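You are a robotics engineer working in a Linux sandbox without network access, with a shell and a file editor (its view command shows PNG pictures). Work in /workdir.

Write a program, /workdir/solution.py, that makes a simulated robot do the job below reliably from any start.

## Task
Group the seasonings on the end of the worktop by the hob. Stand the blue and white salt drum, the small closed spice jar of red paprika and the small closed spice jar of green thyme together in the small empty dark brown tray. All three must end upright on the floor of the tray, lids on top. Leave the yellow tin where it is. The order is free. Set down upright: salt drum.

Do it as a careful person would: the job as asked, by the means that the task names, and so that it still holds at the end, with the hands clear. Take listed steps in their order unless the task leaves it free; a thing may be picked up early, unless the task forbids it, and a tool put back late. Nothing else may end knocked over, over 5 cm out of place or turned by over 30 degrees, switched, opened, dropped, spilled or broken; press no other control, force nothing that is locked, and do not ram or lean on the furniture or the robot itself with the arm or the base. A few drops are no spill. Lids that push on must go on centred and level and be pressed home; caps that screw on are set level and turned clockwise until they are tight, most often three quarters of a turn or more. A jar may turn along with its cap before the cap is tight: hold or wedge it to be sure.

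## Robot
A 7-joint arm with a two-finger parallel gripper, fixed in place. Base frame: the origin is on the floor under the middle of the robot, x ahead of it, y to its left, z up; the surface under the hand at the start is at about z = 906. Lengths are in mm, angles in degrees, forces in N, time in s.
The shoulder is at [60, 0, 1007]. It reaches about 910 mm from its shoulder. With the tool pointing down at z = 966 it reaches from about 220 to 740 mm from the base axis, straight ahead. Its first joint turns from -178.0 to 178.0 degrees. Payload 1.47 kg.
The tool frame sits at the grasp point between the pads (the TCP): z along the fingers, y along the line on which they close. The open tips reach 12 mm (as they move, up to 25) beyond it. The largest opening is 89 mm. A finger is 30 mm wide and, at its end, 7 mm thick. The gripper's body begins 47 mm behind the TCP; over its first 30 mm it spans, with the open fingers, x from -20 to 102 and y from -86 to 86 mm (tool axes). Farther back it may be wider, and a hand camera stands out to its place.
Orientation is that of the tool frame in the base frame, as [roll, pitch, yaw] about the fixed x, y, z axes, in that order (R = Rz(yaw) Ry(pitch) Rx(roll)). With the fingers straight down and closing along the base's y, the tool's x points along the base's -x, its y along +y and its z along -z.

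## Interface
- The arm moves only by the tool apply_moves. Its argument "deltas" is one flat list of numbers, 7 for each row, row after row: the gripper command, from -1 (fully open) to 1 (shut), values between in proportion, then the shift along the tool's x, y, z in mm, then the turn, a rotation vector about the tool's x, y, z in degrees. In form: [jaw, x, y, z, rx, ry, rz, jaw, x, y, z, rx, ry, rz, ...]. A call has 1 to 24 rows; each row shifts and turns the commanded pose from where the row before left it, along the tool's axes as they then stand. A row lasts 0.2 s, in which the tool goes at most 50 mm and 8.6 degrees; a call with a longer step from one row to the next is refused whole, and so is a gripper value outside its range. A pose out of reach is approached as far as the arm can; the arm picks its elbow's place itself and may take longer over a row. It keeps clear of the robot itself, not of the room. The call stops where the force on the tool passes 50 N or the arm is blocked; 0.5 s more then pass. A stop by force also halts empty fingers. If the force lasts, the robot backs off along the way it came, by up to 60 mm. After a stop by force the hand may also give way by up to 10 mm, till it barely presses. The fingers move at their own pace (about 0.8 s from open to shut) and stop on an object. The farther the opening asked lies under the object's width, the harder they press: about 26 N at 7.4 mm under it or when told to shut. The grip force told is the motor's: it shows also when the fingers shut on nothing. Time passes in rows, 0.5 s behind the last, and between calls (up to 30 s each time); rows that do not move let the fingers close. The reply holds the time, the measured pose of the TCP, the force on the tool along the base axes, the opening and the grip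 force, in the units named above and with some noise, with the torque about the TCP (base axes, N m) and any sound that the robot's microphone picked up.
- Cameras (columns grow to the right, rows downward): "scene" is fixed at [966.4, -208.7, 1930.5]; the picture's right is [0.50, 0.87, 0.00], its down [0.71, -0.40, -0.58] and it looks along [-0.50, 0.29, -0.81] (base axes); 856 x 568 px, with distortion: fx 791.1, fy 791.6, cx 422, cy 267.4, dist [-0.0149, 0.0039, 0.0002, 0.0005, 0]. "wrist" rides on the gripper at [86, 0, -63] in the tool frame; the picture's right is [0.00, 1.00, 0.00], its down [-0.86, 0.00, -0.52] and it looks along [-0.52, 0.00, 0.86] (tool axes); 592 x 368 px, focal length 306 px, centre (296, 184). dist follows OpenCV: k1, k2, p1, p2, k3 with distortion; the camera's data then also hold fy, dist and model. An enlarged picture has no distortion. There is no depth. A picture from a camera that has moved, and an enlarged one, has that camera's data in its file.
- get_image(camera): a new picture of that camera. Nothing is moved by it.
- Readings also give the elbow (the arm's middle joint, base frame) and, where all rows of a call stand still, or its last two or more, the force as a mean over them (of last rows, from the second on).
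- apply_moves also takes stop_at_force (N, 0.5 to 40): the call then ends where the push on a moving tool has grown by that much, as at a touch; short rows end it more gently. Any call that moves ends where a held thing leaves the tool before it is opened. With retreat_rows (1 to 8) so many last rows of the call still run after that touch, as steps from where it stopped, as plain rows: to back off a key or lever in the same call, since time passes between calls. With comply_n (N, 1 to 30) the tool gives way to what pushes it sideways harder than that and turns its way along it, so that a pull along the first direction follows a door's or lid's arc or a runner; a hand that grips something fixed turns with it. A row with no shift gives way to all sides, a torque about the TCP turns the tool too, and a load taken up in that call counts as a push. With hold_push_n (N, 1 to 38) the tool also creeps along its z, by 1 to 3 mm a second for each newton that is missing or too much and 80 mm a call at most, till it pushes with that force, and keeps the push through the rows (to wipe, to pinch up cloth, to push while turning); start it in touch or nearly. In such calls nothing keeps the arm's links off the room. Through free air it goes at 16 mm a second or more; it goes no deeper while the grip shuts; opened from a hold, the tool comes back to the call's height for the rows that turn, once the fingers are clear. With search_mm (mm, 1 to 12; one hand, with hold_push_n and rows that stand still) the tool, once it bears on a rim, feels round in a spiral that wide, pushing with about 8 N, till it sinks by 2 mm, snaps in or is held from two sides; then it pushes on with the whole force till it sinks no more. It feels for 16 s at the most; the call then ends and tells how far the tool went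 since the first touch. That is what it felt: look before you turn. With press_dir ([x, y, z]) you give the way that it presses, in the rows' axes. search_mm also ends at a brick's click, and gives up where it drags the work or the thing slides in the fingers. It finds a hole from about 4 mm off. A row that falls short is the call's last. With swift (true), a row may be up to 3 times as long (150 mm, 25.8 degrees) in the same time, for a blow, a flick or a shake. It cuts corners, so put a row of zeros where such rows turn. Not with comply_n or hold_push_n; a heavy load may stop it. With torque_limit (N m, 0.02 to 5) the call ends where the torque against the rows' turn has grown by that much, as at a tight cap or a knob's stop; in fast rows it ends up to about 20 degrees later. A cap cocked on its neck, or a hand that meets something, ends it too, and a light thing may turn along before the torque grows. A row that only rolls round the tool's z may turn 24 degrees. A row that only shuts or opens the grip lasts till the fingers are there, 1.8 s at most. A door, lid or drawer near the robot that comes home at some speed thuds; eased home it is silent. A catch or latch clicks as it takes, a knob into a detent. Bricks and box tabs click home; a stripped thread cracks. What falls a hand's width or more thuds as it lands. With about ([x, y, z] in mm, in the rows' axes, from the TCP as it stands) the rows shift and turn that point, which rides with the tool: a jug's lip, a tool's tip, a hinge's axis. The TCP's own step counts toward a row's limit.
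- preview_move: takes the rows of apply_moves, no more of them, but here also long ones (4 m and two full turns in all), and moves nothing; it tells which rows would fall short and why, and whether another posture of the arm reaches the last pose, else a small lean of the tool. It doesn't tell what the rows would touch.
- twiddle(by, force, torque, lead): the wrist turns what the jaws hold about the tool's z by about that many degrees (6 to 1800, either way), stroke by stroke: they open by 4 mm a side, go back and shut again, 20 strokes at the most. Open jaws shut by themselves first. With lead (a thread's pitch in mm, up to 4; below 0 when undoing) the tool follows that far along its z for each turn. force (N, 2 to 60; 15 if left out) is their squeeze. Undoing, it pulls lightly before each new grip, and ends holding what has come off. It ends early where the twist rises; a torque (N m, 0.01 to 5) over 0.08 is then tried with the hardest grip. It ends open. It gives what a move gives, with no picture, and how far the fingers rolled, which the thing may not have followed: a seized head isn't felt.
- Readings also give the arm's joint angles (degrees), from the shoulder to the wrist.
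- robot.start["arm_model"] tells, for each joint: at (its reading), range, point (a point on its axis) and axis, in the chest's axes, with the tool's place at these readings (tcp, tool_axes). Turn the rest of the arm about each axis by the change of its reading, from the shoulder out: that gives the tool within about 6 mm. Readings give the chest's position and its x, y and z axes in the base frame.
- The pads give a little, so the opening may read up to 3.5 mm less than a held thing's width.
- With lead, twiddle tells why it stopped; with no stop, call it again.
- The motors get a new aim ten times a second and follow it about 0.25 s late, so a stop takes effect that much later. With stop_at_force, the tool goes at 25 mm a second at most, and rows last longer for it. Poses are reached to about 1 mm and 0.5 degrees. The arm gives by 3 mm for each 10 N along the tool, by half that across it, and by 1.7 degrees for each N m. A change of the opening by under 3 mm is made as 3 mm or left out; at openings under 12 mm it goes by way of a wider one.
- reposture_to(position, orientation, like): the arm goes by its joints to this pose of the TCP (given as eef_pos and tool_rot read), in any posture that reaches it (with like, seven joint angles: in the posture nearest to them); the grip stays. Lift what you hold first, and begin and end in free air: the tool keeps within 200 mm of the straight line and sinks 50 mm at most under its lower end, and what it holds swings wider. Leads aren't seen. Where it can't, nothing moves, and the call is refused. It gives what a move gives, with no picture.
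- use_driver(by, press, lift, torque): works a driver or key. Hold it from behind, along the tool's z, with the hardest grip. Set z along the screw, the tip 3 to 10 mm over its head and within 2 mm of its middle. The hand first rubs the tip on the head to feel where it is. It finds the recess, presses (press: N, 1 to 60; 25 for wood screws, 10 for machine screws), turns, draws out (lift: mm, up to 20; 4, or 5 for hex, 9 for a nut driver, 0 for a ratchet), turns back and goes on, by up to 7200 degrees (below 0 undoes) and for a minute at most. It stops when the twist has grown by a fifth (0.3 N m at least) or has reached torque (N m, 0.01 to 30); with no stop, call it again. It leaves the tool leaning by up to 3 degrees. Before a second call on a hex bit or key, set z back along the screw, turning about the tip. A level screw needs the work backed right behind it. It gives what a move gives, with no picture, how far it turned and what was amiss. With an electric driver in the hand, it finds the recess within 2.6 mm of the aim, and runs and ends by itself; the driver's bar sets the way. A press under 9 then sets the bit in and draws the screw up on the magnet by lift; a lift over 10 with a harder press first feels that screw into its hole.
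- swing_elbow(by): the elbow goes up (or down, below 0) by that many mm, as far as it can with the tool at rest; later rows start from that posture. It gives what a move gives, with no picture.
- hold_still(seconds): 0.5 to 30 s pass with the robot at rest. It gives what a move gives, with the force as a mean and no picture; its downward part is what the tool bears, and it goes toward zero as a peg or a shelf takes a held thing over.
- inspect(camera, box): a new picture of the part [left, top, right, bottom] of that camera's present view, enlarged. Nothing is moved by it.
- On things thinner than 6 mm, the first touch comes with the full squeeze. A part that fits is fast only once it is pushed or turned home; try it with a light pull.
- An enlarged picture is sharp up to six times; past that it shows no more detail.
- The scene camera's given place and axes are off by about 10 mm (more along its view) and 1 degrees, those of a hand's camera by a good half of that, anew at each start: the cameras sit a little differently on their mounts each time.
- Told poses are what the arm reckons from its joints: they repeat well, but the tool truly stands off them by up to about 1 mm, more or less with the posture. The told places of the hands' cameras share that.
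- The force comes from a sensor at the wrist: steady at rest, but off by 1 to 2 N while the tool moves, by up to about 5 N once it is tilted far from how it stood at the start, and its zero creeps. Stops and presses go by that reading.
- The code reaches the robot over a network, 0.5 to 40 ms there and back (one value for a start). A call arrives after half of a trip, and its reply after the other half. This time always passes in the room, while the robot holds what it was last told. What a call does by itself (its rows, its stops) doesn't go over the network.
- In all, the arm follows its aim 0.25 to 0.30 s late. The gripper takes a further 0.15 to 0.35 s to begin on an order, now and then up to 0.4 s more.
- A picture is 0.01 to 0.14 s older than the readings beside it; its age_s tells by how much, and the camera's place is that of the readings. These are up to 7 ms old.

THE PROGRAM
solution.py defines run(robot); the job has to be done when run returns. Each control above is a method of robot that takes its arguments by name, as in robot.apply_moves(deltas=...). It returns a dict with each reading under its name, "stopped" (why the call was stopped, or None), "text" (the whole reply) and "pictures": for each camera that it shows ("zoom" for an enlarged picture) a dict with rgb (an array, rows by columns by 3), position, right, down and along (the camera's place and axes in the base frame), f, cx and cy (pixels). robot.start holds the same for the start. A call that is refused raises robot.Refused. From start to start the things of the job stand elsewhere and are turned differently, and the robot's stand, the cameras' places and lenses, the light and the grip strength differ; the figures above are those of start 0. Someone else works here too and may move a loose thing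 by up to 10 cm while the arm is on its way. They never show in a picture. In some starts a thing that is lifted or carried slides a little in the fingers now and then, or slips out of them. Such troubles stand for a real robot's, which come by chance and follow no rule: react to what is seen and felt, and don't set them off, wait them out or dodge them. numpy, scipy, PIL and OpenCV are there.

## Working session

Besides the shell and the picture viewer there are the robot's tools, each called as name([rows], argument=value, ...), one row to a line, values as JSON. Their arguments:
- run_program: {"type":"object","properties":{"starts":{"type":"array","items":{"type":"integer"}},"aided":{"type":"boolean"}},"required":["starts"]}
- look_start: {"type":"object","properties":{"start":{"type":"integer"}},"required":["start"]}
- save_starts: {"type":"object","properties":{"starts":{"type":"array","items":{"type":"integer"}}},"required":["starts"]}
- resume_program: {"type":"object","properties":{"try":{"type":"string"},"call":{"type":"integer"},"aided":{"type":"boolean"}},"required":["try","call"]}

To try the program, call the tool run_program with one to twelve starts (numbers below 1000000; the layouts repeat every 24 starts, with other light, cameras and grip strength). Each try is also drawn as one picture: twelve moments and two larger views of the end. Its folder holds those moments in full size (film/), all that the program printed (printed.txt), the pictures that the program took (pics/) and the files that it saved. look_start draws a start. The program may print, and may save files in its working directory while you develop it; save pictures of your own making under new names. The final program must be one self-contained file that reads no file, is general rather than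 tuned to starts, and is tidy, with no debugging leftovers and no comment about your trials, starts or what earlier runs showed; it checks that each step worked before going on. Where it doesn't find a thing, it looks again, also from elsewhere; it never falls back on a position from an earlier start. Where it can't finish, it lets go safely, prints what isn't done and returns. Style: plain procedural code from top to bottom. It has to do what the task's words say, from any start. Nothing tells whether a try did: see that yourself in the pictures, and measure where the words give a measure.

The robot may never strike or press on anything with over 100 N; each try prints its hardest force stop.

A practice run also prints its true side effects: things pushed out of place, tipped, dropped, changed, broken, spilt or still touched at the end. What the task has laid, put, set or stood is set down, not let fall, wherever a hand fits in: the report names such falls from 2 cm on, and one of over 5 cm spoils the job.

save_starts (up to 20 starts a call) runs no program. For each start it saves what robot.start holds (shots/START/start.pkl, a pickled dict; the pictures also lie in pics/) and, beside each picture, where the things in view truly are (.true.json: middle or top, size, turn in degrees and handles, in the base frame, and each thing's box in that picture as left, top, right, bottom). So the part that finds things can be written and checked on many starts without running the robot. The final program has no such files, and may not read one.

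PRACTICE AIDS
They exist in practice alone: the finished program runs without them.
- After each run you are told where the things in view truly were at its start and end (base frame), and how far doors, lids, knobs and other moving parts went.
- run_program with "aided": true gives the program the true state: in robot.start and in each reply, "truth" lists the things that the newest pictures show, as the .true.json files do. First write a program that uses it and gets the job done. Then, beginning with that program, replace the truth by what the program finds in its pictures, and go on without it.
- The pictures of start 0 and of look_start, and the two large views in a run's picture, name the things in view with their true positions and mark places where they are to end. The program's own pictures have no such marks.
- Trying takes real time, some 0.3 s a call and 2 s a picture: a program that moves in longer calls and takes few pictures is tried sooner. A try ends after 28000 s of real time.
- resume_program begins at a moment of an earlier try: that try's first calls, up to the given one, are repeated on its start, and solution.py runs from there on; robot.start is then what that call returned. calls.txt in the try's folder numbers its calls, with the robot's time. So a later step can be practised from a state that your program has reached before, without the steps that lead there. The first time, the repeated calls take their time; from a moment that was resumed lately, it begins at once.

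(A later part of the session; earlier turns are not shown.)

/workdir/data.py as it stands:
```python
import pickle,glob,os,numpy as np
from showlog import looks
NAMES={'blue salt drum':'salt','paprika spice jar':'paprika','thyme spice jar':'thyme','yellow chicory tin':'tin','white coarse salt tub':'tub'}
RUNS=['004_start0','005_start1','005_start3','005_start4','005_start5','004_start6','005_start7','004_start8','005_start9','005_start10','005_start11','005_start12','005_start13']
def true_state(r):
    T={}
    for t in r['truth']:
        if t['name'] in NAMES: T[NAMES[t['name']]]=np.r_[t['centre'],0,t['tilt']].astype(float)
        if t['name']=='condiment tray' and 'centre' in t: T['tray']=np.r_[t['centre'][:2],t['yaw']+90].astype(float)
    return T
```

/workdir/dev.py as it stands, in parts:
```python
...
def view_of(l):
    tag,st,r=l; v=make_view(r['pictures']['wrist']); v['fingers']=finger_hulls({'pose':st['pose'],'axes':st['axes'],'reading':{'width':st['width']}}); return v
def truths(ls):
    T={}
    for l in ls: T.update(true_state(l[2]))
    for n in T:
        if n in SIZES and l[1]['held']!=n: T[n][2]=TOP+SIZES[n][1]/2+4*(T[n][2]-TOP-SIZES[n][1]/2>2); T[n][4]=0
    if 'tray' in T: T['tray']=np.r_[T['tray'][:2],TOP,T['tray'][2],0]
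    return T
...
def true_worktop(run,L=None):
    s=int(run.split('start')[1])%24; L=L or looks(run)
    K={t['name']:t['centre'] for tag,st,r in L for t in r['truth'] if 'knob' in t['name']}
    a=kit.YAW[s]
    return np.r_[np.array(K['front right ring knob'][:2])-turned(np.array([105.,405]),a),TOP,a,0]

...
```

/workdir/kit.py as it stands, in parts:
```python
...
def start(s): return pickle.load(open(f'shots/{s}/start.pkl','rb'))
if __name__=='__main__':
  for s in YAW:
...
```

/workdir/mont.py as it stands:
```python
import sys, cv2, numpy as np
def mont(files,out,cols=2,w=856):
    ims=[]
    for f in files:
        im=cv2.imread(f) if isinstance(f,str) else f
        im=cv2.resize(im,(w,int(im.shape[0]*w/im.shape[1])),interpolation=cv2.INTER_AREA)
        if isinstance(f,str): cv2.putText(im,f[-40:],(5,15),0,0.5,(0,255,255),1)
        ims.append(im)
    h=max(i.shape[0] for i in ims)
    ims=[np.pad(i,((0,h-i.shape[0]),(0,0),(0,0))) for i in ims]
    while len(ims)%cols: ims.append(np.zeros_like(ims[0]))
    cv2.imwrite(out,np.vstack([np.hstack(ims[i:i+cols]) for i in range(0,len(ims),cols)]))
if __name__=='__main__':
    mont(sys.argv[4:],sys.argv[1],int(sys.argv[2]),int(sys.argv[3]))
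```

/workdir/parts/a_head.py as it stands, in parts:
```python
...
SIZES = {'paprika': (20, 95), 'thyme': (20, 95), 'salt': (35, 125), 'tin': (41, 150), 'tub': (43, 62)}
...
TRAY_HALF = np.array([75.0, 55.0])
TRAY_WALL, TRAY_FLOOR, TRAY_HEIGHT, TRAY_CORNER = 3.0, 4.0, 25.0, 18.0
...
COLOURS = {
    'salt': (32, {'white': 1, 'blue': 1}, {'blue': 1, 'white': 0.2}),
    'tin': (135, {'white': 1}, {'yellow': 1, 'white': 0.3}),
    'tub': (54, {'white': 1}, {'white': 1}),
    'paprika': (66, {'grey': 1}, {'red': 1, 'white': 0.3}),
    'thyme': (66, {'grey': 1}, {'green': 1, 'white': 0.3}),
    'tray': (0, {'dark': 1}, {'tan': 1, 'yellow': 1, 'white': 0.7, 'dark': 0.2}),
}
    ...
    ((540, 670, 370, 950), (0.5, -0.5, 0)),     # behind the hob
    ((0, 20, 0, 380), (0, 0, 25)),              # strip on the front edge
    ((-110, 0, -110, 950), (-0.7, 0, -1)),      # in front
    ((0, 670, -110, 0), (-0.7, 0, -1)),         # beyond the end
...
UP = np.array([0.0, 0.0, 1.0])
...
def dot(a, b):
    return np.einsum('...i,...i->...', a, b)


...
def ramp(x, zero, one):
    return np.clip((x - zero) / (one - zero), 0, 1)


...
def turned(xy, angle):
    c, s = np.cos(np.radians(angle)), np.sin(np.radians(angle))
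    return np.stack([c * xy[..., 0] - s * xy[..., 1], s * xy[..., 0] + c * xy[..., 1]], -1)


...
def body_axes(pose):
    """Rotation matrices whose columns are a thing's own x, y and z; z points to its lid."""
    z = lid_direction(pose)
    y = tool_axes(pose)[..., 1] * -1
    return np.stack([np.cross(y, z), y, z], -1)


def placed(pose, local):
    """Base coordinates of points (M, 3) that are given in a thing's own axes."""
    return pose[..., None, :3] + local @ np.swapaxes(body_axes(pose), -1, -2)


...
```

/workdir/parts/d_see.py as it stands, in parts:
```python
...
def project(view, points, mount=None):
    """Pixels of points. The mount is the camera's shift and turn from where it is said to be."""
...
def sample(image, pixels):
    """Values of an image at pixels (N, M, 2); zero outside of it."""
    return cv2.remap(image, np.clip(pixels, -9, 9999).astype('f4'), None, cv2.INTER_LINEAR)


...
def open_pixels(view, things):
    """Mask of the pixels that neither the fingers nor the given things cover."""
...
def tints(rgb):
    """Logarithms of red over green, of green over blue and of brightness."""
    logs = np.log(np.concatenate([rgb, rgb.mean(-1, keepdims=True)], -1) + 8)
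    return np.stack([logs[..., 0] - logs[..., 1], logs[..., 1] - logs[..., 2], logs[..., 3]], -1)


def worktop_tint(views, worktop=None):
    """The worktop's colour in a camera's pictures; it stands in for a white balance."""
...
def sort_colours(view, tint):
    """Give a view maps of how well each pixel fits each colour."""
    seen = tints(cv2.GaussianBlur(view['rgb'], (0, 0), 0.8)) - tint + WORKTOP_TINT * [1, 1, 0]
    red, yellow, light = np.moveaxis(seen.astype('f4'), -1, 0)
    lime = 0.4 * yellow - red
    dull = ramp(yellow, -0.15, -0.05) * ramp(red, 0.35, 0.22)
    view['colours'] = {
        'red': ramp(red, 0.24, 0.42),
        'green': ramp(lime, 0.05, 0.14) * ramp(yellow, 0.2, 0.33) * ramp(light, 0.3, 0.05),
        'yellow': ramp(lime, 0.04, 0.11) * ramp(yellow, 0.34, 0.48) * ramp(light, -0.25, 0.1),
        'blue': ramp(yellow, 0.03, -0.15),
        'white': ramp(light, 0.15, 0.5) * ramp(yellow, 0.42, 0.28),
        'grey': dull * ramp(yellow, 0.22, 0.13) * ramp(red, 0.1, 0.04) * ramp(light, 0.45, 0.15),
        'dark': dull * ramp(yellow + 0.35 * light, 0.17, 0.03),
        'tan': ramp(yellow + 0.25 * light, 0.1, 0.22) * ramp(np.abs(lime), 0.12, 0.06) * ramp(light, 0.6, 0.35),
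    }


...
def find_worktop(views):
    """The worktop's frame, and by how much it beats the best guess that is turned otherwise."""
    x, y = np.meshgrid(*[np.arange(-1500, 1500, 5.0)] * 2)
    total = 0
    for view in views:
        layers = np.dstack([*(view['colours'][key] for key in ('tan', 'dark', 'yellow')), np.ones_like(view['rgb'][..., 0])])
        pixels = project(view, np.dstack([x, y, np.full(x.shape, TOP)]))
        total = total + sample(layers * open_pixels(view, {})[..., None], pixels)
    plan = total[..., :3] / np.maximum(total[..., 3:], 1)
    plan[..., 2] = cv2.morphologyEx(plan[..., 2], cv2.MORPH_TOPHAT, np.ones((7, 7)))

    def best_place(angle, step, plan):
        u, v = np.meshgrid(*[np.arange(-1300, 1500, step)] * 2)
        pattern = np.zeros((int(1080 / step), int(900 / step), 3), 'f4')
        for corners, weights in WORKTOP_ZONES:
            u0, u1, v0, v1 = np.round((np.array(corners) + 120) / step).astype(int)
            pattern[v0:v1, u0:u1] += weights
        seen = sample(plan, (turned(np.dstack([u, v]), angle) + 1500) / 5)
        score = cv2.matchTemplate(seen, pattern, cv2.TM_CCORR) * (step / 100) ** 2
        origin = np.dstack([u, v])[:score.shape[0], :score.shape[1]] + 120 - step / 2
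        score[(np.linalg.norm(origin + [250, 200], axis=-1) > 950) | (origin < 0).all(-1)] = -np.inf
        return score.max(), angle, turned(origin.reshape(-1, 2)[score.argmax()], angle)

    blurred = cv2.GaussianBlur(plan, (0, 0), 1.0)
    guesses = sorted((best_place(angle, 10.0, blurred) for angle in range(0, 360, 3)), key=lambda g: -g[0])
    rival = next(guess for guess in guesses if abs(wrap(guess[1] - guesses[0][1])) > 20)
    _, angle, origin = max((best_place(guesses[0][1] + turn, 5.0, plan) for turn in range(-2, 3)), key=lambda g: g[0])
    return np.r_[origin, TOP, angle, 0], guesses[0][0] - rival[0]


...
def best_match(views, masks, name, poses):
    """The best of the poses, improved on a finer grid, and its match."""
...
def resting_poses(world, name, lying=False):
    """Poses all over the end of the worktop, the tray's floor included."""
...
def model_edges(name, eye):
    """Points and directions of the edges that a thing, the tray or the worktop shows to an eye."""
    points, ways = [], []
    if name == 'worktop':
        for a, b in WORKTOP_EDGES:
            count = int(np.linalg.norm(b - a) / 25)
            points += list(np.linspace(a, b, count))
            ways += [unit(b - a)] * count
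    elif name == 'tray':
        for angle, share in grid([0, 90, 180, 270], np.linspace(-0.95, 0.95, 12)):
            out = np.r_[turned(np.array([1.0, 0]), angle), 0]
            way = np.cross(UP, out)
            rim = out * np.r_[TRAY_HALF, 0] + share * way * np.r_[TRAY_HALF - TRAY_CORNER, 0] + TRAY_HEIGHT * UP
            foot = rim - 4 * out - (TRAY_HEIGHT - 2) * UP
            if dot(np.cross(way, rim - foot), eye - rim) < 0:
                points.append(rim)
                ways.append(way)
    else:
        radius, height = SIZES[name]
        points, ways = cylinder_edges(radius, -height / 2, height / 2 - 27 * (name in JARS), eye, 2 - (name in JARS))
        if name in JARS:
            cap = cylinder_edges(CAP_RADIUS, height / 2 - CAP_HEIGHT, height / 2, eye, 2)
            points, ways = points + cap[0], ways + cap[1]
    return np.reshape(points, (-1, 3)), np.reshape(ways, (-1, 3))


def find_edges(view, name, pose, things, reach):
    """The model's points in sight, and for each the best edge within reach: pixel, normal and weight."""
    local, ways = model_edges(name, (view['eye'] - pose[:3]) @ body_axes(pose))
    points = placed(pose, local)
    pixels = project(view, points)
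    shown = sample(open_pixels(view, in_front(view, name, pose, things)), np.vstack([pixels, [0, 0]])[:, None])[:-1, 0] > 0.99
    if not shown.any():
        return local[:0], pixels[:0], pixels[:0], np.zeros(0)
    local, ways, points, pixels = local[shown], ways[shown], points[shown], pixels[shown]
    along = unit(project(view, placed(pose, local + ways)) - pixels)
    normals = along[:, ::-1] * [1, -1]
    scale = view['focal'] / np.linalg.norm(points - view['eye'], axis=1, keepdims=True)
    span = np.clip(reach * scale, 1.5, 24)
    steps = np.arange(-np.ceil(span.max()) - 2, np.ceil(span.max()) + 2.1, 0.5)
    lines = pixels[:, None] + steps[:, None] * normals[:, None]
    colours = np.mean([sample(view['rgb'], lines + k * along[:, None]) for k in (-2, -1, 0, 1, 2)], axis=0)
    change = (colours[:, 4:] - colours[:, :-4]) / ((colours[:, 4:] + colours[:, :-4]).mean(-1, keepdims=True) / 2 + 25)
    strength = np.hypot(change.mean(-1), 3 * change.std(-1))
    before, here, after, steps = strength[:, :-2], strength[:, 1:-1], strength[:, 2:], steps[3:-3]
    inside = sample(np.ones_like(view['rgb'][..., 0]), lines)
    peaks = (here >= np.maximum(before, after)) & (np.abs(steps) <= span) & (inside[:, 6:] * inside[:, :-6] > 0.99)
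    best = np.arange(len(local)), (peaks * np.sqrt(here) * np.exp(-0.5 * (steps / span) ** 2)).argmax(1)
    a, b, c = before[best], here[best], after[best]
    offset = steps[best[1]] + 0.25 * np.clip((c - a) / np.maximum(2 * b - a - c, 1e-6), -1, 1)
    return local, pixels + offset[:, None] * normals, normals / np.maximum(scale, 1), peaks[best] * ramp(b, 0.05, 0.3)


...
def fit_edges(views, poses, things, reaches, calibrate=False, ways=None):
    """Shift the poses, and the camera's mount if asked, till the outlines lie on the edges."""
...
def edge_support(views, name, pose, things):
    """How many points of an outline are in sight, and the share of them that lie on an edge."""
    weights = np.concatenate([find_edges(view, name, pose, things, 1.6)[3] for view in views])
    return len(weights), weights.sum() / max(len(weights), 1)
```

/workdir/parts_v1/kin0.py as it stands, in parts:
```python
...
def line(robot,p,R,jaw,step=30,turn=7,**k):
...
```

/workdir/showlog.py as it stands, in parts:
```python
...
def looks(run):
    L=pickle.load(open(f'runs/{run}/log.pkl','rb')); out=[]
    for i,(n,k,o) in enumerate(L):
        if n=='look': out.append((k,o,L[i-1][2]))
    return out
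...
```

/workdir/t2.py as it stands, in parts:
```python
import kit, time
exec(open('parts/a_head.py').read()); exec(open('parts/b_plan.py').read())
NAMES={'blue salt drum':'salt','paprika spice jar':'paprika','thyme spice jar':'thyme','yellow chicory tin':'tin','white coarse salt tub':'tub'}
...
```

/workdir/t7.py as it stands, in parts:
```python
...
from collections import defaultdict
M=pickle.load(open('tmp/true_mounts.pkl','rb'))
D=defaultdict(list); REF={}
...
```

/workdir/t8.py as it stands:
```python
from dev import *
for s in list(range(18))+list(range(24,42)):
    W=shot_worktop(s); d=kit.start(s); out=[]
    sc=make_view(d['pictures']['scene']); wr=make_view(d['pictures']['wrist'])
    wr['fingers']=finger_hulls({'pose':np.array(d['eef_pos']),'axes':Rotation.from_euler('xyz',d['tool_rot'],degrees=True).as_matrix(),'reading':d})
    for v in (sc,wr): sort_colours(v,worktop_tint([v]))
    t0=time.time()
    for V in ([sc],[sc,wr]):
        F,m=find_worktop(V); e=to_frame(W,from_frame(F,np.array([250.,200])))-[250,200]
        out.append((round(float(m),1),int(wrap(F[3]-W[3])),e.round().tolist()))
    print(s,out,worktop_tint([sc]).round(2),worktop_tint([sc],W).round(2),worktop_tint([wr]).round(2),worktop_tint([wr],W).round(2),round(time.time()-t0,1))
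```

View /workdir/tmp/a.png

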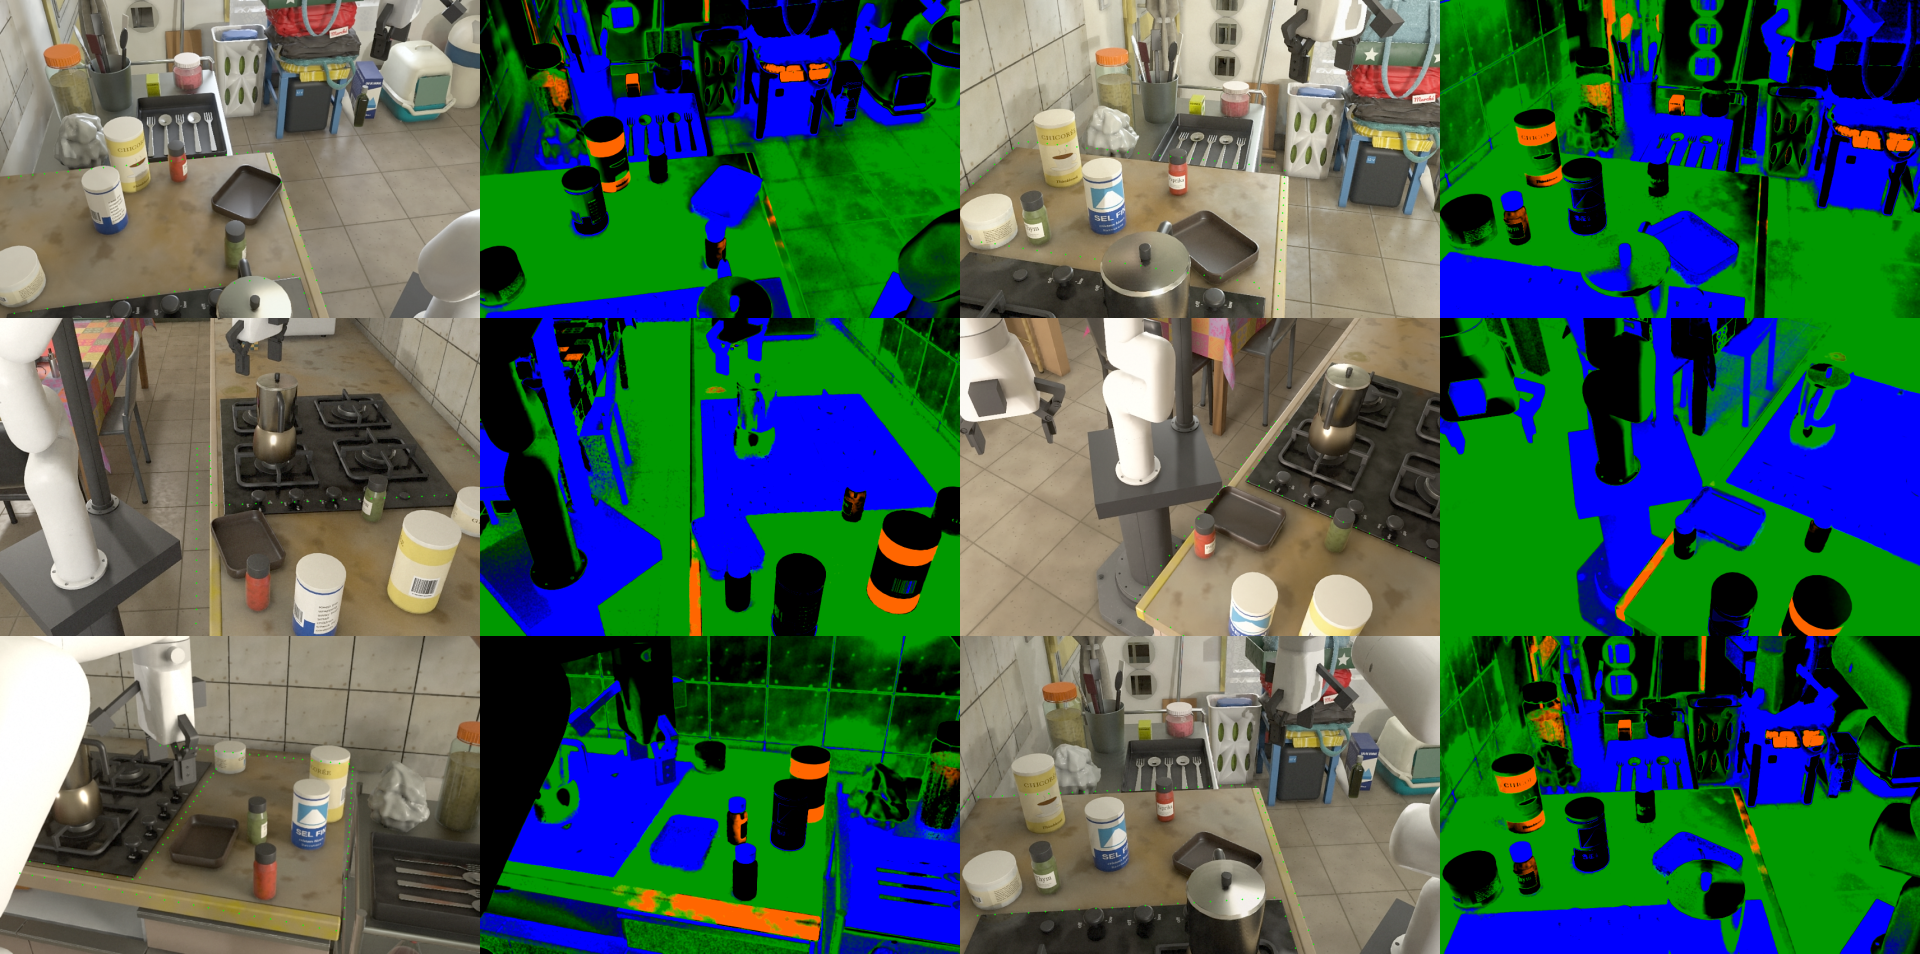

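```bash
cd /workdir && python3 - <<'E'
s=open('parts/d_see.py').read()
s=s.replace("""        'tan': ramp(yellow + 0.25 * light, 0.1, 0.22) * ramp(np.abs(lime), 0.12, 0.06) * ramp(light, 0.6, 0.35),
""","""        'tan': ramp(yellow, 0.18, 0.3) * ramp(np.abs(lime), 0.12, 0.06) * ramp(light, -0.8, -0.5),
        'sheen': ramp(2 * lime + light, -0.1, 1.4) * ramp(yellow, 0.2, 0.35),
""")
s=s.replace("for key in ('tan', 'dark', 'yellow'))","for key in ('tan', 'dark', 'sheen'))")
open('parts/d_see.py','w').write(s)
s=open('parts/a_head.py').read()
s=s.replace("((0, 20, 0, 380), (0, 0, 25)),","((0, 20, 0, 380), (0, 0, 40)),").replace("(-0.7, 0, -1)","(-1, 0, -2)")
s=s.replace("{'tan': 1, 'yellow': 1, 'white': 0.7, 'dark': 0.2}","{'any': 1, 'dark': -0.8}")
open('parts/a_head.py','w').write(s)
s=open('parts/d_see.py').read()
s=s.replace("""    view['colours'] = {
""","""    view['colours'] = {
        'any': np.ones_like(light),
""")
s=s.replace("np.dstack([*(view['colours'][key] for key in ('tan', 'dark', 'sheen')), np.ones_like(view['rgb'][..., 0])])","np.dstack([view['colours'][key] for key in ('tan', 'dark', 'sheen', 'any')])")
s=s.replace("sample(np.ones_like(view['rgb'][..., 0]), lines)","sample(view['colours']['any'], lines)")
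open('parts/d_see.py','w').write(s)
E
sed -i 's/    print(s,out,.*/    print(s,out)/' t8.py && python3 t8.py
```

```text
0 [(13.6, -1, [18.0, -3.0]), (13.6, -1, [18.0, -8.0])]
1 [(15.3, 0, [3.0, -22.0]), (13.5, 0, [3.0, -22.0])]
2 [(14.9, 0, [-2.0, -23.0]), (13.7, 0, [-2.0, -23.0])]
3 [(18.9, 1, [-7.0, 2.0]), (15.8, 0, [-7.0, -3.0])]
4 [(12.9, 0, [12.0, -42.0]), (12.9, 0, [12.0, -42.0])]
5 [(22.4, 1, [-18.0, -14.0]), (13.9, 2, [-4.0, -9.0])]
6 [(10.7, 0, [-2.0, 17.0]), (9.9, 0, [-2.0, -3.0])]
7 [(6.3, 0, [-12.0, -2.0]), (5.4, 0, [-7.0, -8.0])]
8 [(10.7, -1, [-6.0, 2.0]), (12.6, -1, [-6.0, -3.0])]
9 [(4.7, 0, [-8.0, -57.0]), (4.7, 0, [-8.0, -42.0])]
10 [(11.1, 1, [-8.0, -3.0]), (14.5, 2, [-4.0, -4.0])]
11 [(8.3, 1, [-13.0, 2.0]), (9.4, 0, [-2.0, -8.0])]
12 [(6.4, -1, [18.0, -34.0]), (6.5, -2, [4.0, -34.0])]
13 [(15.4, 1, [-12.0, -28.0]), (14.8, 1, [-8.0, -23.0])]
14 [(14.9, 1, [3.0, -32.0]), (14.2, 2, [-1.0, -27.0])]
15 [(13.6, -1, [-2.0, 13.0]), (12.7, -1, [-2.0, 18.0])]
16 [(3.2, -1, [-7.0, -2.0]), (6.3, -1, [-7.0, -2.0])]
17 [(13.0, 0, [-8.0, 2.0]), (13.5, 0, [-8.0, -3.0])]
24 [(20.6, 0, [8.0, -23.0]), (16.3, -1, [3.0, -22.0])]
25 [(8.9, 3, [-32.0, -3.0]), (7.0, 3, [-32.0, -3.0])]
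26 [(1.2, -1, [-2.0, 3.0]), (3.4, -1, [-7.0, -2.0])]
27 [(14.6, 0, [-17.0, -28.0]), (16.2, 0, [-17.0, -28.0])]
28 [(17.5, -1, [14.0, 3.0]), (17.7, -1, [14.0, -2.0])]
29 [(19.8, -1, [-2.0, -7.0]), (19.4, -1, [-2.0, -2.0])]
30 [(11.5, 0, [8.0, -3.0]), (11.7, -1, [10.0, 0.0])]
31 [(16.3, 0, [-17.0, -18.0]), (14.6, 0, [-17.0, -18.0])]
32 [(1.4, 1, [7.0, -2.0]), (3.9, 0, [-2.0, -3.0])]
33 [(8.5, -1, [4.0, -27.0]), (7.9, -1, [4.0, -27.0])]
34 [(14.6, -1, [4.0, 22.0]), (14.4, -2, [-0.0, 8.0])]
35 [(4.2, -2, [0.0, 11.0]), (9.3, -1, [-1.0, 2.0])]
36 [(12.5, 0, [-12.0, -13.0]), (12.0, 1, [-8.0, -13.0])]
37 [(18.0, -1, [-1.0, -3.0]), (16.1, -1, [-1.0, 2.0])]
38 [(16.4, 1, [-23.0, 7.0]), (15.5, 3, [-2.0, 3.0])]
39 [(18.5, -1, [-27.0, 3.0]), (15.7, -1, [-27.0, 3.0])]
40 [(2.3, 0, [-13.0, 22.0]), (7.0, 2, [-4.0, 11.0])]
41 [(12.6, 0, [2.0, -8.0]), (13.8, 0, [2.0, 7.0])]
```

```bash
cd /workdir && cat > t9.py <<'E'
from dev import *
MT=pickle.load(open('tmp/true_mounts.pkl','rb')); OUT={}
def survey(V,verbose=True):
    tint=worktop_tint(V)
    for v in V: sort_colours(v,tint)
    W,margin=find_worktop(V); tint=worktop_tint(V,W)
    for v in V: sort_colours(v,tint)
    world={'worktop':W,'tray':None,'things':{}}; found={}; ms={}
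    for n in COLOURS:
        masks=[open_pixels(v,{k:p for k,p in found.items() if k in SIZES}) for v in V]
        found[n],ms[n]=best_match(V,masks,n,resting_poses(world,n))
    coarse=dict(found,worktop=W)
    P=fit_edges(V,coarse,{},(12,8,5,3,2,2),True)
    return coarse,P,ms,margin,tint
if __name__=='__main__':
  for run in RUNS:
    L=looks(run); V=[view_of(l) for l in L[:4]]; T=truths(L[:4]); T['worktop']=true_worktop(run,L); t0=time.time()
    C,P,ms,margin,tint=survey(V)
    OUT[run]=(V[0]['mount'],tint,P)
    def err(P): return ' '.join(n[:3]+str(np.r_[(P[n]-T[n])[:2],[(P[n][3]-T[n][3]+90)%180-90][:n not in SIZES]].round(1).tolist()).replace(' ','') for n in P)
    print(run,round(margin,1),{n:round(float(m),2) for n,m in ms.items()},(V[0]['mount']-MT[run]).round(1),round(time.time()-t0,1))
    print('   C',err(C)); print('   F',err(P)); print('   S',{n:round(float(edge_support(V,n,P[n],P)[1]),2) for n in P})
  pickle.dump(OUT,open('tmp/survey.pkl','wb'))
E
python3 t9.py
```

```text
004_start0 11.0 {'salt': 0.63, 'tin': 0.64, 'tub': 0.87, 'paprika': 0.64, 'thyme': 0.53, 'tray': 0.87} [ 2.9 -0.4 -0.   0.  -0.5  0.2] 6.0
   C sal[9.1,-7.6] tin[7.8,-1.3] tub[9.8,21.3] pap[-1.0,-0.3] thy[0.7,4.7] tra[-0.5,1.2,0.6] wor[-3.1,-6.8,0.0]
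   F sal[1.8,-1.1] tin[1.2,-1.7] tub[2.2,-1.0] pap[1.4,-0.6] thy[2.2,-0.7] tra[4.2,-0.7,0.3] wor[1.4,0.3,-0.1]
   S {'salt': 0.89, 'tin': 0.96, 'tub': 1.0, 'paprika': 0.9, 'thyme': 0.76, 'tray': 0.65, 'worktop': 0.84}
005_start1 11.6 {'salt': 0.73, 'tin': 0.65, 'tub': 0.8, 'paprika': 0.75, 'thyme': 0.73, 'tray': 0.93} [-0.1  0.8  0.6 -0.  -0.1  0.2] 5.6
   C sal[2.3,-1.4] tin[-2.3,-2.2] tub[-1.5,-1.0] pap[1.2,-2.5] thy[-0.7,-1.0] tra[-3.6,-0.6,0.5] wor[2.5,-2.5,0.0]
   F sal[0.6,-1.7] tin[1.1,-2.0] tub[2.0,-0.7] pap[0.2,-1.5] thy[1.0,-1.1] tra[0.3,2.2,-0.3] wor[0.6,0.1,-0.1]
   S {'salt': 0.91, 'tin': 0.97, 'tub': 0.99, 'paprika': 0.95, 'thyme': 0.8, 'tray': 0.6, 'worktop': 0.82}
005_start3 14.0 {'salt': 0.85, 'tin': 0.66, 'tub': 0.75, 'paprika': 0.71, 'thyme': 0.8, 'tray': 0.92} [-1.8  0.5  0.5  0.   0.2  0.1] 5.1
   C sal[-0.6,-0.4] tin[-1.1,0.4] tub[-163.9,-490.7] pap[-0.1,-1.2] thy[0.3,0.6] tra[0.7,3.7,0.7] wor[0.5,3.8,0.0]
   F sal[-1.8,-0.3] tin[-0.8,-1.0] tub[-167.4,-495.3] pap[-1.5,0.6] thy[-0.1,0.1] tra[-2.9,-1.0,-0.0] wor[-1.9,3.1,-0.3]
   S {'salt': 0.96, 'tin': 0.98, 'tub': 0.07, 'paprika': 0.96, 'thyme': 0.79, 'tray': 0.8, 'worktop': 0.91}
005_start4 12.1 {'salt': 0.76, 'tin': 0.6, 'tub': 0.74, 'paprika': 0.7, 'thyme': 0.78, 'tray': 0.93} [-1.1 -1.6  1.2 -0.3  0.   0.4] 5.4
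   C sal[-2.3,-6.4] tin[-3.5,-1.3] tub[-445.2,-221.6] pap[3.9,-6.4] thy[0.4,-4.5] tra[0.4,-5.4,-0.0] wor[2.5,-2.5,0.0]
   F sal[0.5,-2.1] tin[0.3,-2.0] tub[-448.1,-225.2] pap[0.4,-2.0] thy[0.6,-2.0] tra[2.3,-3.7,-0.4] wor[1.8,-1.2,0.0]
   S {'salt': 0.95, 'tin': 0.97, 'tub': 0.07, 'paprika': 0.94, 'thyme': 0.74, 'tray': 0.9, 'worktop': 0.94}
005_start5 10.1 {'salt': 0.74, 'tin': 0.67, 'tub': 0.6, 'paprika': 0.56, 'thyme': 0.72, 'tray': 0.87} [ 1.4  0.   0.8 -0.  -0.2  0.2] 4.9
   C sal[6.6,3.1] tin[9.3,-4.0] tub[8.3,14.6] pap[6.6,-6.4] thy[0.0,17.3] tra[5.4,1.5,-0.3] wor[-3.4,-0.4,0.0]
   F sal[-0.5,-0.3] tin[-0.4,-1.0] tub[0.5,-0.8] pap[-0.7,-0.1] thy[0.3,0.3] tra[-1.3,3.0,0.0] wor[0.5,1.3,-0.1]
   S {'salt': 0.97, 'tin': 0.97, 'tub': 1.0, 'paprika': 0.9, 'thyme': 0.81, 'tray': 0.73, 'worktop': 0.89}
004_start6 13.7 {'salt': 0.7, 'tin': 0.62, 'tub': 0.69, 'paprika': 0.7, 'thyme': 0.77, 'tray': 0.96} [ 1.  -0.2 -0.5 -0.1 -0.1  0.2] 5.8
   C sal[0.4,-1.9] tin[-0.6,-0.8] tub[4.3,-9.6] pap[-2.7,-1.7] thy[-0.9,-0.2] tra[-0.2,-1.5,0.5] wor[-2.5,-2.5,0.0]
   F sal[-1.0,-0.9] tin[-1.2,-0.4] tub[-0.4,-0.5] pap[-0.9,0.2] thy[-0.6,-0.0] tra[0.7,1.3,-0.7] wor[-1.3,-1.1,0.1]
   S {'salt': 0.91, 'tin': 0.97, 'tub': 1.0, 'paprika': 0.91, 'thyme': 0.75, 'tray': 0.63, 'worktop': 0.89}
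005_start7 14.1 {'salt': 0.64, 'tin': 0.58, 'tub': 0.77, 'paprika': 0.69, 'thyme': 0.68, 'tray': 0.9} [-0.8 -1.1 -0.2 -0.2  0.1  0.6] 5.5
   C sal[4.7,-2.2] tin[6.9,6.0] tub[223.3,-432.1] pap[0.1,-2.6] thy[3.5,-2.2] tra[4.4,0.1,0.3] wor[2.5,2.5,0.0]
   F sal[2.0,-1.7] tin[2.5,-1.3] tub[221.7,-441.3] pap[1.9,-1.4] thy[1.9,-0.5] tra[3.3,0.3,-0.5] wor[0.6,-0.1,-0.1]
   S {'salt': 0.95, 'tin': 0.99, 'tub': 0.04, 'paprika': 0.95, 'thyme': 0.79, 'tray': 0.78, 'worktop': 0.85}
004_start8 8.8 {'salt': 0.7, 'tin': 0.59, 'tub': 0.8, 'paprika': 0.59, 'thyme': 0.64, 'tray': 0.89} [-0.7 -1.9  0.1 -0.4  0.1  0.1] 4.7
   C sal[-4.9,-0.1] tin[0.1,-3.7] tub[1.9,-2.8] pap[-2.2,-2.9] thy[1.2,-0.8] tra[1.4,0.4,0.0] wor[8.6,6.3,1.0]
   F sal[-0.8,1.1] tin[-1.3,0.9] tub[-1.4,0.5] pap[-1.3,1.1] thy[-1.3,1.7] tra[-0.3,-0.8,-0.0] wor[-0.7,1.9,-0.0]
   S {'salt': 0.97, 'tin': 0.98, 'tub': 1.0, 'paprika': 0.94, 'thyme': 0.71, 'tray': 0.62, 'worktop': 0.86}
005_start9 6.4 {'salt': 0.87, 'tin': 0.66, 'tub': 0.7, 'paprika': 0.67, 'thyme': 0.81, 'tray': 0.85} [ 1.6 -0.4 -0.2 -0.1 -0.2 -0.2] 5.3
   C sal[9.8,-1.9] tin[12.0,3.6] tub[11.9,23.6] pap[4.6,-10.4] thy[-3.4,16.8] tra[-1.2,-4.2,1.1] wor[-7.3,-3.6,0.0]
   F sal[1.8,-0.1] tin[1.2,1.2] tub[-0.4,0.9] pap[1.6,0.3] thy[0.4,1.1] tra[-0.1,1.1,0.2] wor[2.7,0.9,0.3]
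   S {'salt': 0.98, 'tin': 0.98, 'tub': 0.99, 'paprika': 0.92, 'thyme': 0.76, 'tray': 0.86, 'worktop': 0.87}
005_start10 13.2 {'salt': 0.73, 'tin': 0.64, 'tub': 0.68, 'paprika': 0.62, 'thyme': 0.69, 'tray': 0.9} [ 1.2 -2.2 -2.4 -0.2 -0.2  0.5] 5.6
   C sal[7.8,0.6] tin[7.6,-3.2] tub[-4.9,7.8] pap[2.2,-1.1] thy[0.5,-2.7] tra[5.9,-5.5,-1.4] wor[3.7,-0.4,0.0]
   F sal[-0.2,-3.3] tin[0.5,-2.3] tub[1.1,-1.9] pap[-0.9,-3.4] thy[-0.0,-0.7] tra[-0.4,0.8,-0.5] wor[-0.1,-2.6,-0.1]
   S {'salt': 0.95, 'tin': 0.99, 'tub': 0.99, 'paprika': 0.98, 'thyme': 0.78, 'tray': 0.75, 'worktop': 0.77}
005_start11 12.5 {'salt': 0.62, 'tin': 0.66, 'tub': 0.7, 'paprika': 0.59, 'thyme': 0.63, 'tray': 0.93} [-0.1  0.7  1.3  0.1 -0.   0.1] 5.3
   C sal[5.0,5.3] tin[-3.7,-2.7] tub[5.6,8.7] pap[-0.6,3.0] thy[-0.2,-0.4] tra[5.6,4.3,0.3] wor[-4.0,4.4,-1.0]
   F sal[-0.6,-0.8] tin[0.0,-0.4] tub[-0.7,-1.0] pap[-0.0,-1.1] thy[-0.6,-0.7] tra[0.7,2.9,0.2] wor[0.5,0.6,-0.0]
   S {'salt': 0.91, 'tin': 0.94, 'tub': 1.0, 'paprika': 0.92, 'thyme': 0.75, 'tray': 0.42, 'worktop': 0.8}
005_start12 8.7 {'salt': 0.75, 'tin': 0.64, 'tub': 0.82, 'paprika': 0.65, 'thyme': 0.67, 'tray': 0.88} [-0.8  0.8  0.4  0.1  0.1  0. ] 6.1
   C sal[3.5,-0.0] tin[1.0,-2.5] tub[1.9,-1.9] pap[3.9,0.2] thy[0.2,5.5] tra[7.0,-0.7,-1.7] wor[4.0,-0.0,0.0]
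   F sal[1.2,-0.4] tin[0.3,-0.0] tub[-0.4,-0.3] pap[0.7,-0.2] thy[-0.2,0.1] tra[-1.2,3.3,-0.3] wor[3.4,-0.4,0.3]
   S {'salt': 0.92, 'tin': 1.0, 'tub': 1.0, 'paprika': 0.95, 'thyme': 0.68, 'tray': 0.58, 'worktop': 0.82}
005_start13 11.0 {'salt': 0.69, 'tin': 0.63, 'tub': 0.75, 'paprika': 0.67, 'thyme': 0.67, 'tray': 0.87} [-1.2  0.5 -0.5 -0.   0.3 -0. ] 5.0
   C sal[7.8,3.4] tin[5.7,-2.6] tub[3.9,12.2] pap[3.8,-0.1] thy[-1.5,0.2] tra[1.8,0.5,0.4] wor[0.5,-3.6,0.0]
   F sal[-0.8,1.6] tin[-0.5,1.4] tub[-0.6,2.2] pap[-0.9,0.9] thy[-0.1,1.7] tra[-0.7,2.2,-0.9] wor[1.1,1.8,0.1]
   S {'salt': 0.96, 'tin': 0.99, 'tub': 1.0, 'paprika': 0.97, 'thyme': 0.81, 'tray': 0.94, 'worktop': 0.87}
```

```bash
cd /workdir && cat > t10.py <<'E'
from dev import *
MT=pickle.load(open('tmp/true_mounts.pkl','rb')); SV=pickle.load(open('tmp/survey.pkl','rb'))
rows=[]
for run in RUNS:
    for l in looks(run):
        if l[0].split()[0] not in('survey','hover','left','final'): continue
        T=truths([l])
        if 'tray' not in T: continue
        v=view_of(l); v['mount']=MT[run]; p=T['tray']; e=(v['eye']-p[:3])@body_axes(p); mask=open_pixels(v,{k:q for k,q in T.items() if k in SIZES})
        for ang in (0,90,180,270):
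            out=np.r_[turned(np.array([1.,0]),ang),0]; way=np.cross(UP,out)
            rim=out*np.r_[TRAY_HALF,0]+np.linspace(-.9,.9,15)[:,None]*way*np.r_[TRAY_HALF-18,0]+25*UP
            s=np.arange(-15,15.01,.25); P=rim[:,None]+s[:,None]*out
            px=project(v,placed(p,P.reshape(-1,3))).reshape(15,-1,2); ok=(sample(mask,px)>.99).all(1)
            if ok.sum()<6: continue
            c=sample(v['rgb'],px)[ok].mean(0); d=e-rim[7]
            rows.append((np.degrees(np.arctan2(dot(d,out),d[2])),np.linalg.norm(d),c))
rows.sort(key=lambda r:r[0]); print(len(rows))
ims=[]
for sel in ([r for r in rows if r[1]>330],[r for r in rows if r[1]<=330]):
    C=np.array([r[2] for r in sel]); t=tints(C)
    a=(255*(C[...,::-1]/255)**0.7); b=np.repeat(np.clip(t[...,1:2]*600,0,255),3,2); g=np.repeat(np.clip(C.mean(2,keepdims=True)/C[:,-10:].mean((1,2))[:,None,None]*200,0,255),3,2)
    for im in (a,g,b):
        im=cv2.resize(im.astype('u1'),(330,900),interpolation=0); cv2.line(im,(165,0),(165,900),(0,0,255),1)
        for i in range(0,len(sel),max(len(sel)//12,1)): cv2.putText(im,str(round(sel[i][0])),(2,int(i*900/len(sel))+12),0,.5,(0,255,255),1)
        ims.append(im)
cv2.imwrite('tmp/a.png',np.hstack(ims))
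E
python3 t10.py
```

```text
289
```

View /workdir/tmp/a.png

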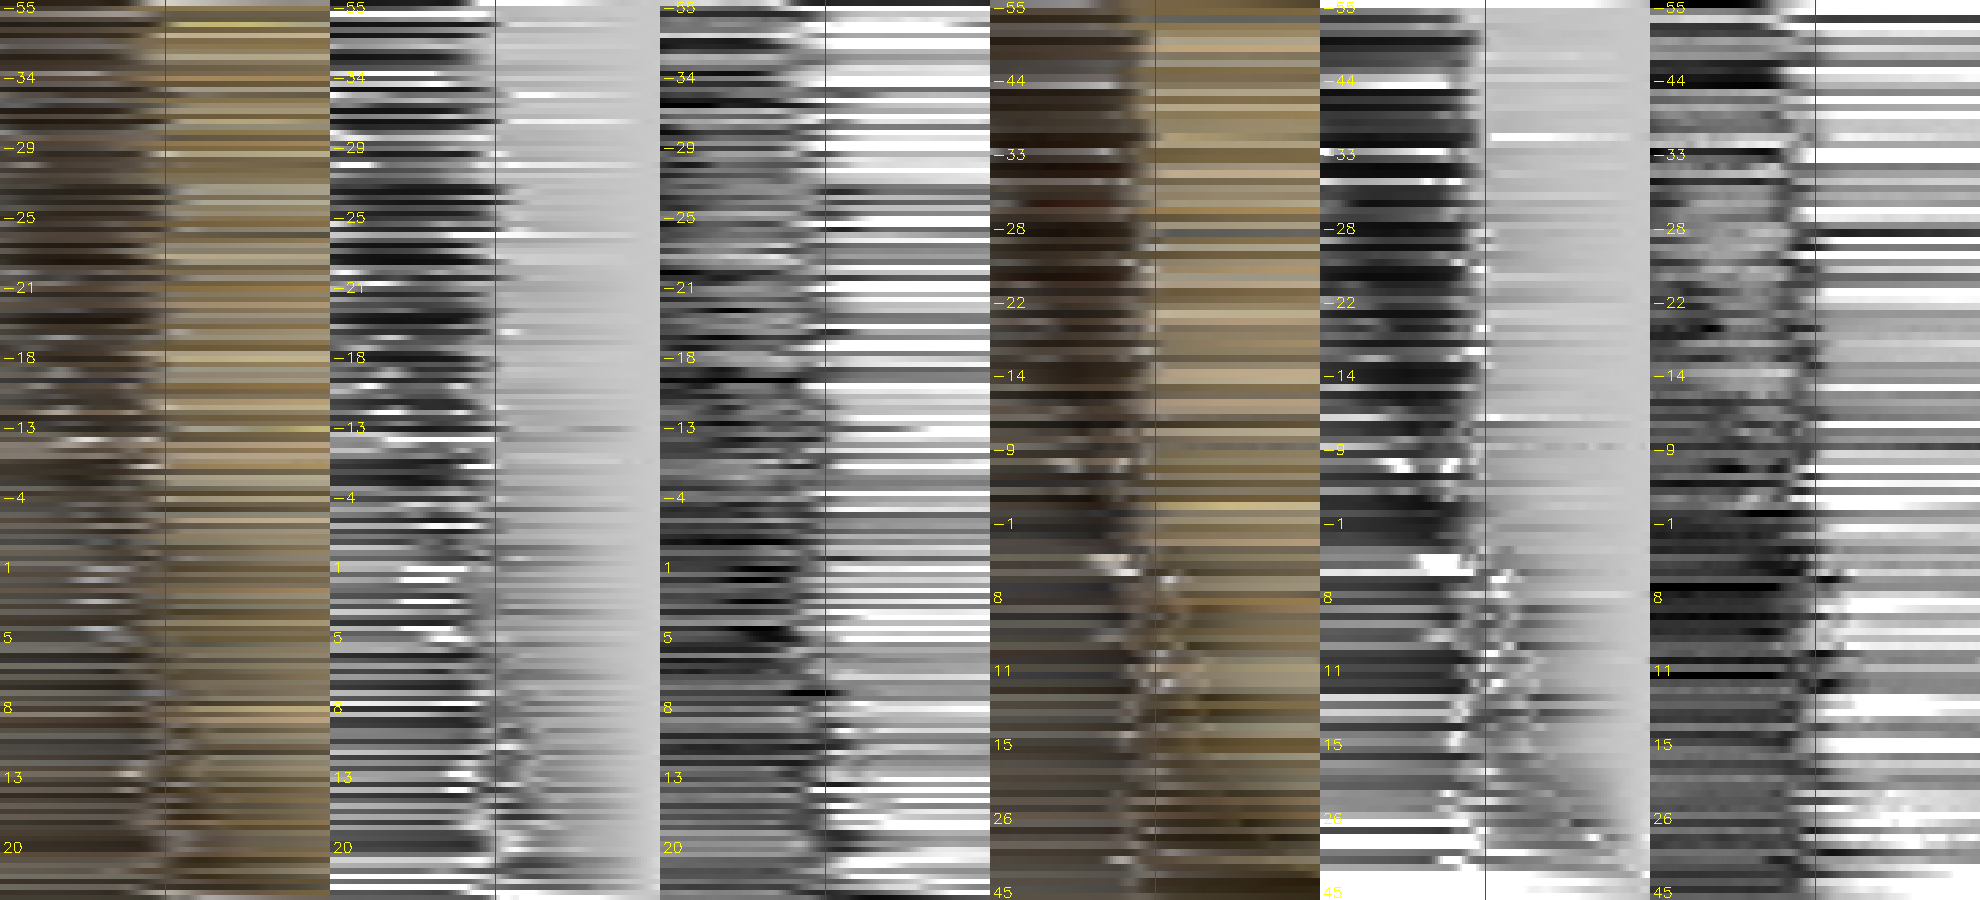

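```bash
cd /workdir && python3 - <<'E'
s=open('parts/d_see.py').read()
a=s.index("            rim = out * np.r_[TRAY_HALF, 0]"); b=s.index("    else:\n        radius, height = SIZES[name]\n        points, ways = cylinder_edges")
s=s[:a]+"""            points.append(out * np.r_[TRAY_HALF - INSET, 0] + share * way * np.r_[TRAY_HALF - TRAY_CORNER, 0] + TRAY_HEIGHT * UP)
            ways.append(way)
"""+s[b:]
s=s.replace("""    strength = np.hypot(change.mean(-1), 3 * change.std(-1))
""","""    strength = np.hypot(change.mean(-1), 3 * change.std(-1))
    if name == 'tray' and KY:
        strength = np.maximum(-change @ [KY / 2 + KL / 3, KY / 2 + KL / 3, KL / 3 - KY], 0)
""")
open('parts/d_see.py','w').write(s)
E
cat > t11.py <<'E'
from dev import *
import dev
MT=pickle.load(open('tmp/true_mounts.pkl','rb')); SV=pickle.load(open('tmp/survey.pkl','rb'))
cases=[]; multi=[]
for run in RUNS:
    VV=[]
    for l in looks(run):
        T=truths([l])
        if 'tray' not in T or l[0].split()[0] not in('survey','left','final','over'): continue
        v=view_of(l); v['mount']=MT[run]; sort_colours(v,SV[run][1])
        if l[0]=='survey': VV.append(v); TT=truths(looks(run)[:4])
        if l[1]['held'] in T: T[l[1]['held']]=true_state(l[2])[l[1]['held']]
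        cases.append(([v],T,l[0].split()[0]))
    cases.append((VV,TT,'multi'))
for inset,ky,kl in ((2,0,0),(1.5,0,0),(1.5,2,1),(1.2,2,.5),(1,3,.5),(1,3,.25),(0.7,3,0)):
    dev.INSET,dev.KY,dev.KL=inset,ky,kl; rng=np.random.default_rng(0); R={}
    for V,T,tag in cases:
        p=T['tray']+rng.normal(0,1,5)*[2,2,0,1,0]
        q=fit_edges(V,{'tray':p},T,(6,4,2.5,2))['tray']; n,s=edge_support(V,'tray',q,T)
        if n>=24: R.setdefault(tag,[]).append([np.linalg.norm((q-T['tray'])[:2]),abs(q[3]-T['tray'][3]),s])
    print(inset,ky,kl,{k:(len(v),np.percentile(np.array(v)[:,0],[50,90,100]).round(1).tolist(),np.percentile(np.array(v)[:,1],90).round(1).item(),np.percentile(np.array(v)[:,2],[10,50]).round(2).tolist()) for k,v in R.items()})
E
python3 t11.py
```

```text
2 0 0 {'survey': (41, [1.7, 2.8, 5.8], 0.6, [0.81, 0.95]), 'over': (29, [1.5, 3.0, 4.4], 1.1, [0.88, 0.97]), 'left': (31, [1.4, 2.5, 5.7], 0.8, [0.87, 0.98]), 'final': (14, [1.6, 2.6, 2.6], 0.5, [0.93, 0.99]), 'multi': (13, [1.6, 2.5, 2.9], 0.5, [0.86, 0.92])}
1.5 0 0 {'survey': (41, [1.6, 2.8, 9.4], 0.6, [0.73, 0.94]), 'over': (29, [1.7, 2.9, 3.9], 1.4, [0.8, 0.96]), 'left': (31, [1.6, 2.7, 5.4], 0.8, [0.85, 0.97]), 'final': (13, [1.7, 2.6, 3.3], 0.6, [0.87, 0.97]), 'multi': (13, [1.7, 2.1, 2.5], 0.5, [0.83, 0.92])}
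1.5 2 1 {'survey': (41, [1.9, 3.1, 8.8], 1.0, [0.7, 0.86]), 'over': (29, [1.7, 2.8, 3.9], 1.5, [0.85, 0.95]), 'left': (31, [1.4, 2.7, 4.7], 0.8, [0.8, 0.93]), 'final': (13, [2.0, 3.1, 3.2], 1.2, [0.85, 0.97]), 'multi': (13, [1.4, 3.1, 3.6], 0.4, [0.75, 0.82])}
1.2 2 0.5 {'survey': (41, [1.7, 3.3, 8.1], 0.6, [0.61, 0.83]), 'over': (29, [1.5, 3.1, 4.4], 0.9, [0.66, 0.85]), 'left': (31, [1.1, 2.4, 3.3], 1.4, [0.71, 0.88]), 'final': (14, [1.9, 3.5, 6.0], 0.5, [0.79, 0.95]), 'multi': (13, [1.4, 2.7, 2.8], 0.4, [0.66, 0.79])}
1 3 0.5 {'survey': (41, [1.7, 3.6, 7.7], 0.6, [0.66, 0.89]), 'over': (28, [1.9, 3.1, 4.2], 0.7, [0.77, 0.93]), 'left': (31, [1.3, 2.6, 3.8], 0.8, [0.8, 0.96]), 'final': (15, [2.2, 4.0, 5.6], 0.5, [0.82, 0.97]), 'multi': (13, [1.6, 2.8, 3.1], 0.4, [0.72, 0.83])}
1 3 0.25 {'survey': (42, [1.8, 4.2, 7.2], 0.6, [0.66, 0.83]), 'over': (30, [1.6, 3.0, 4.2], 0.8, [0.71, 0.84]), 'left': (31, [1.5, 2.9, 4.3], 0.6, [0.73, 0.89]), 'multi': (13, [1.5, 2.7, 3.0], 0.6, [0.69, 0.8]), 'final': (12, [2.1, 4.0, 5.3], 0.9, [0.88, 0.95])}
0.7 3 0 {'survey': (43, [1.8, 4.3, 5.9], 0.7, [0.63, 0.77]), 'over': (30, [1.8, 3.1, 4.1], 0.8, [0.65, 0.79]), 'left': (31, [1.7, 3.0, 3.7], 0.5, [0.67, 0.84]), 'multi': (13, [1.4, 2.7, 2.9], 0.6, [0.64, 0.76]), 'final': (13, [2.5, 4.4, 5.9], 0.9, [0.77, 0.85])}
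```

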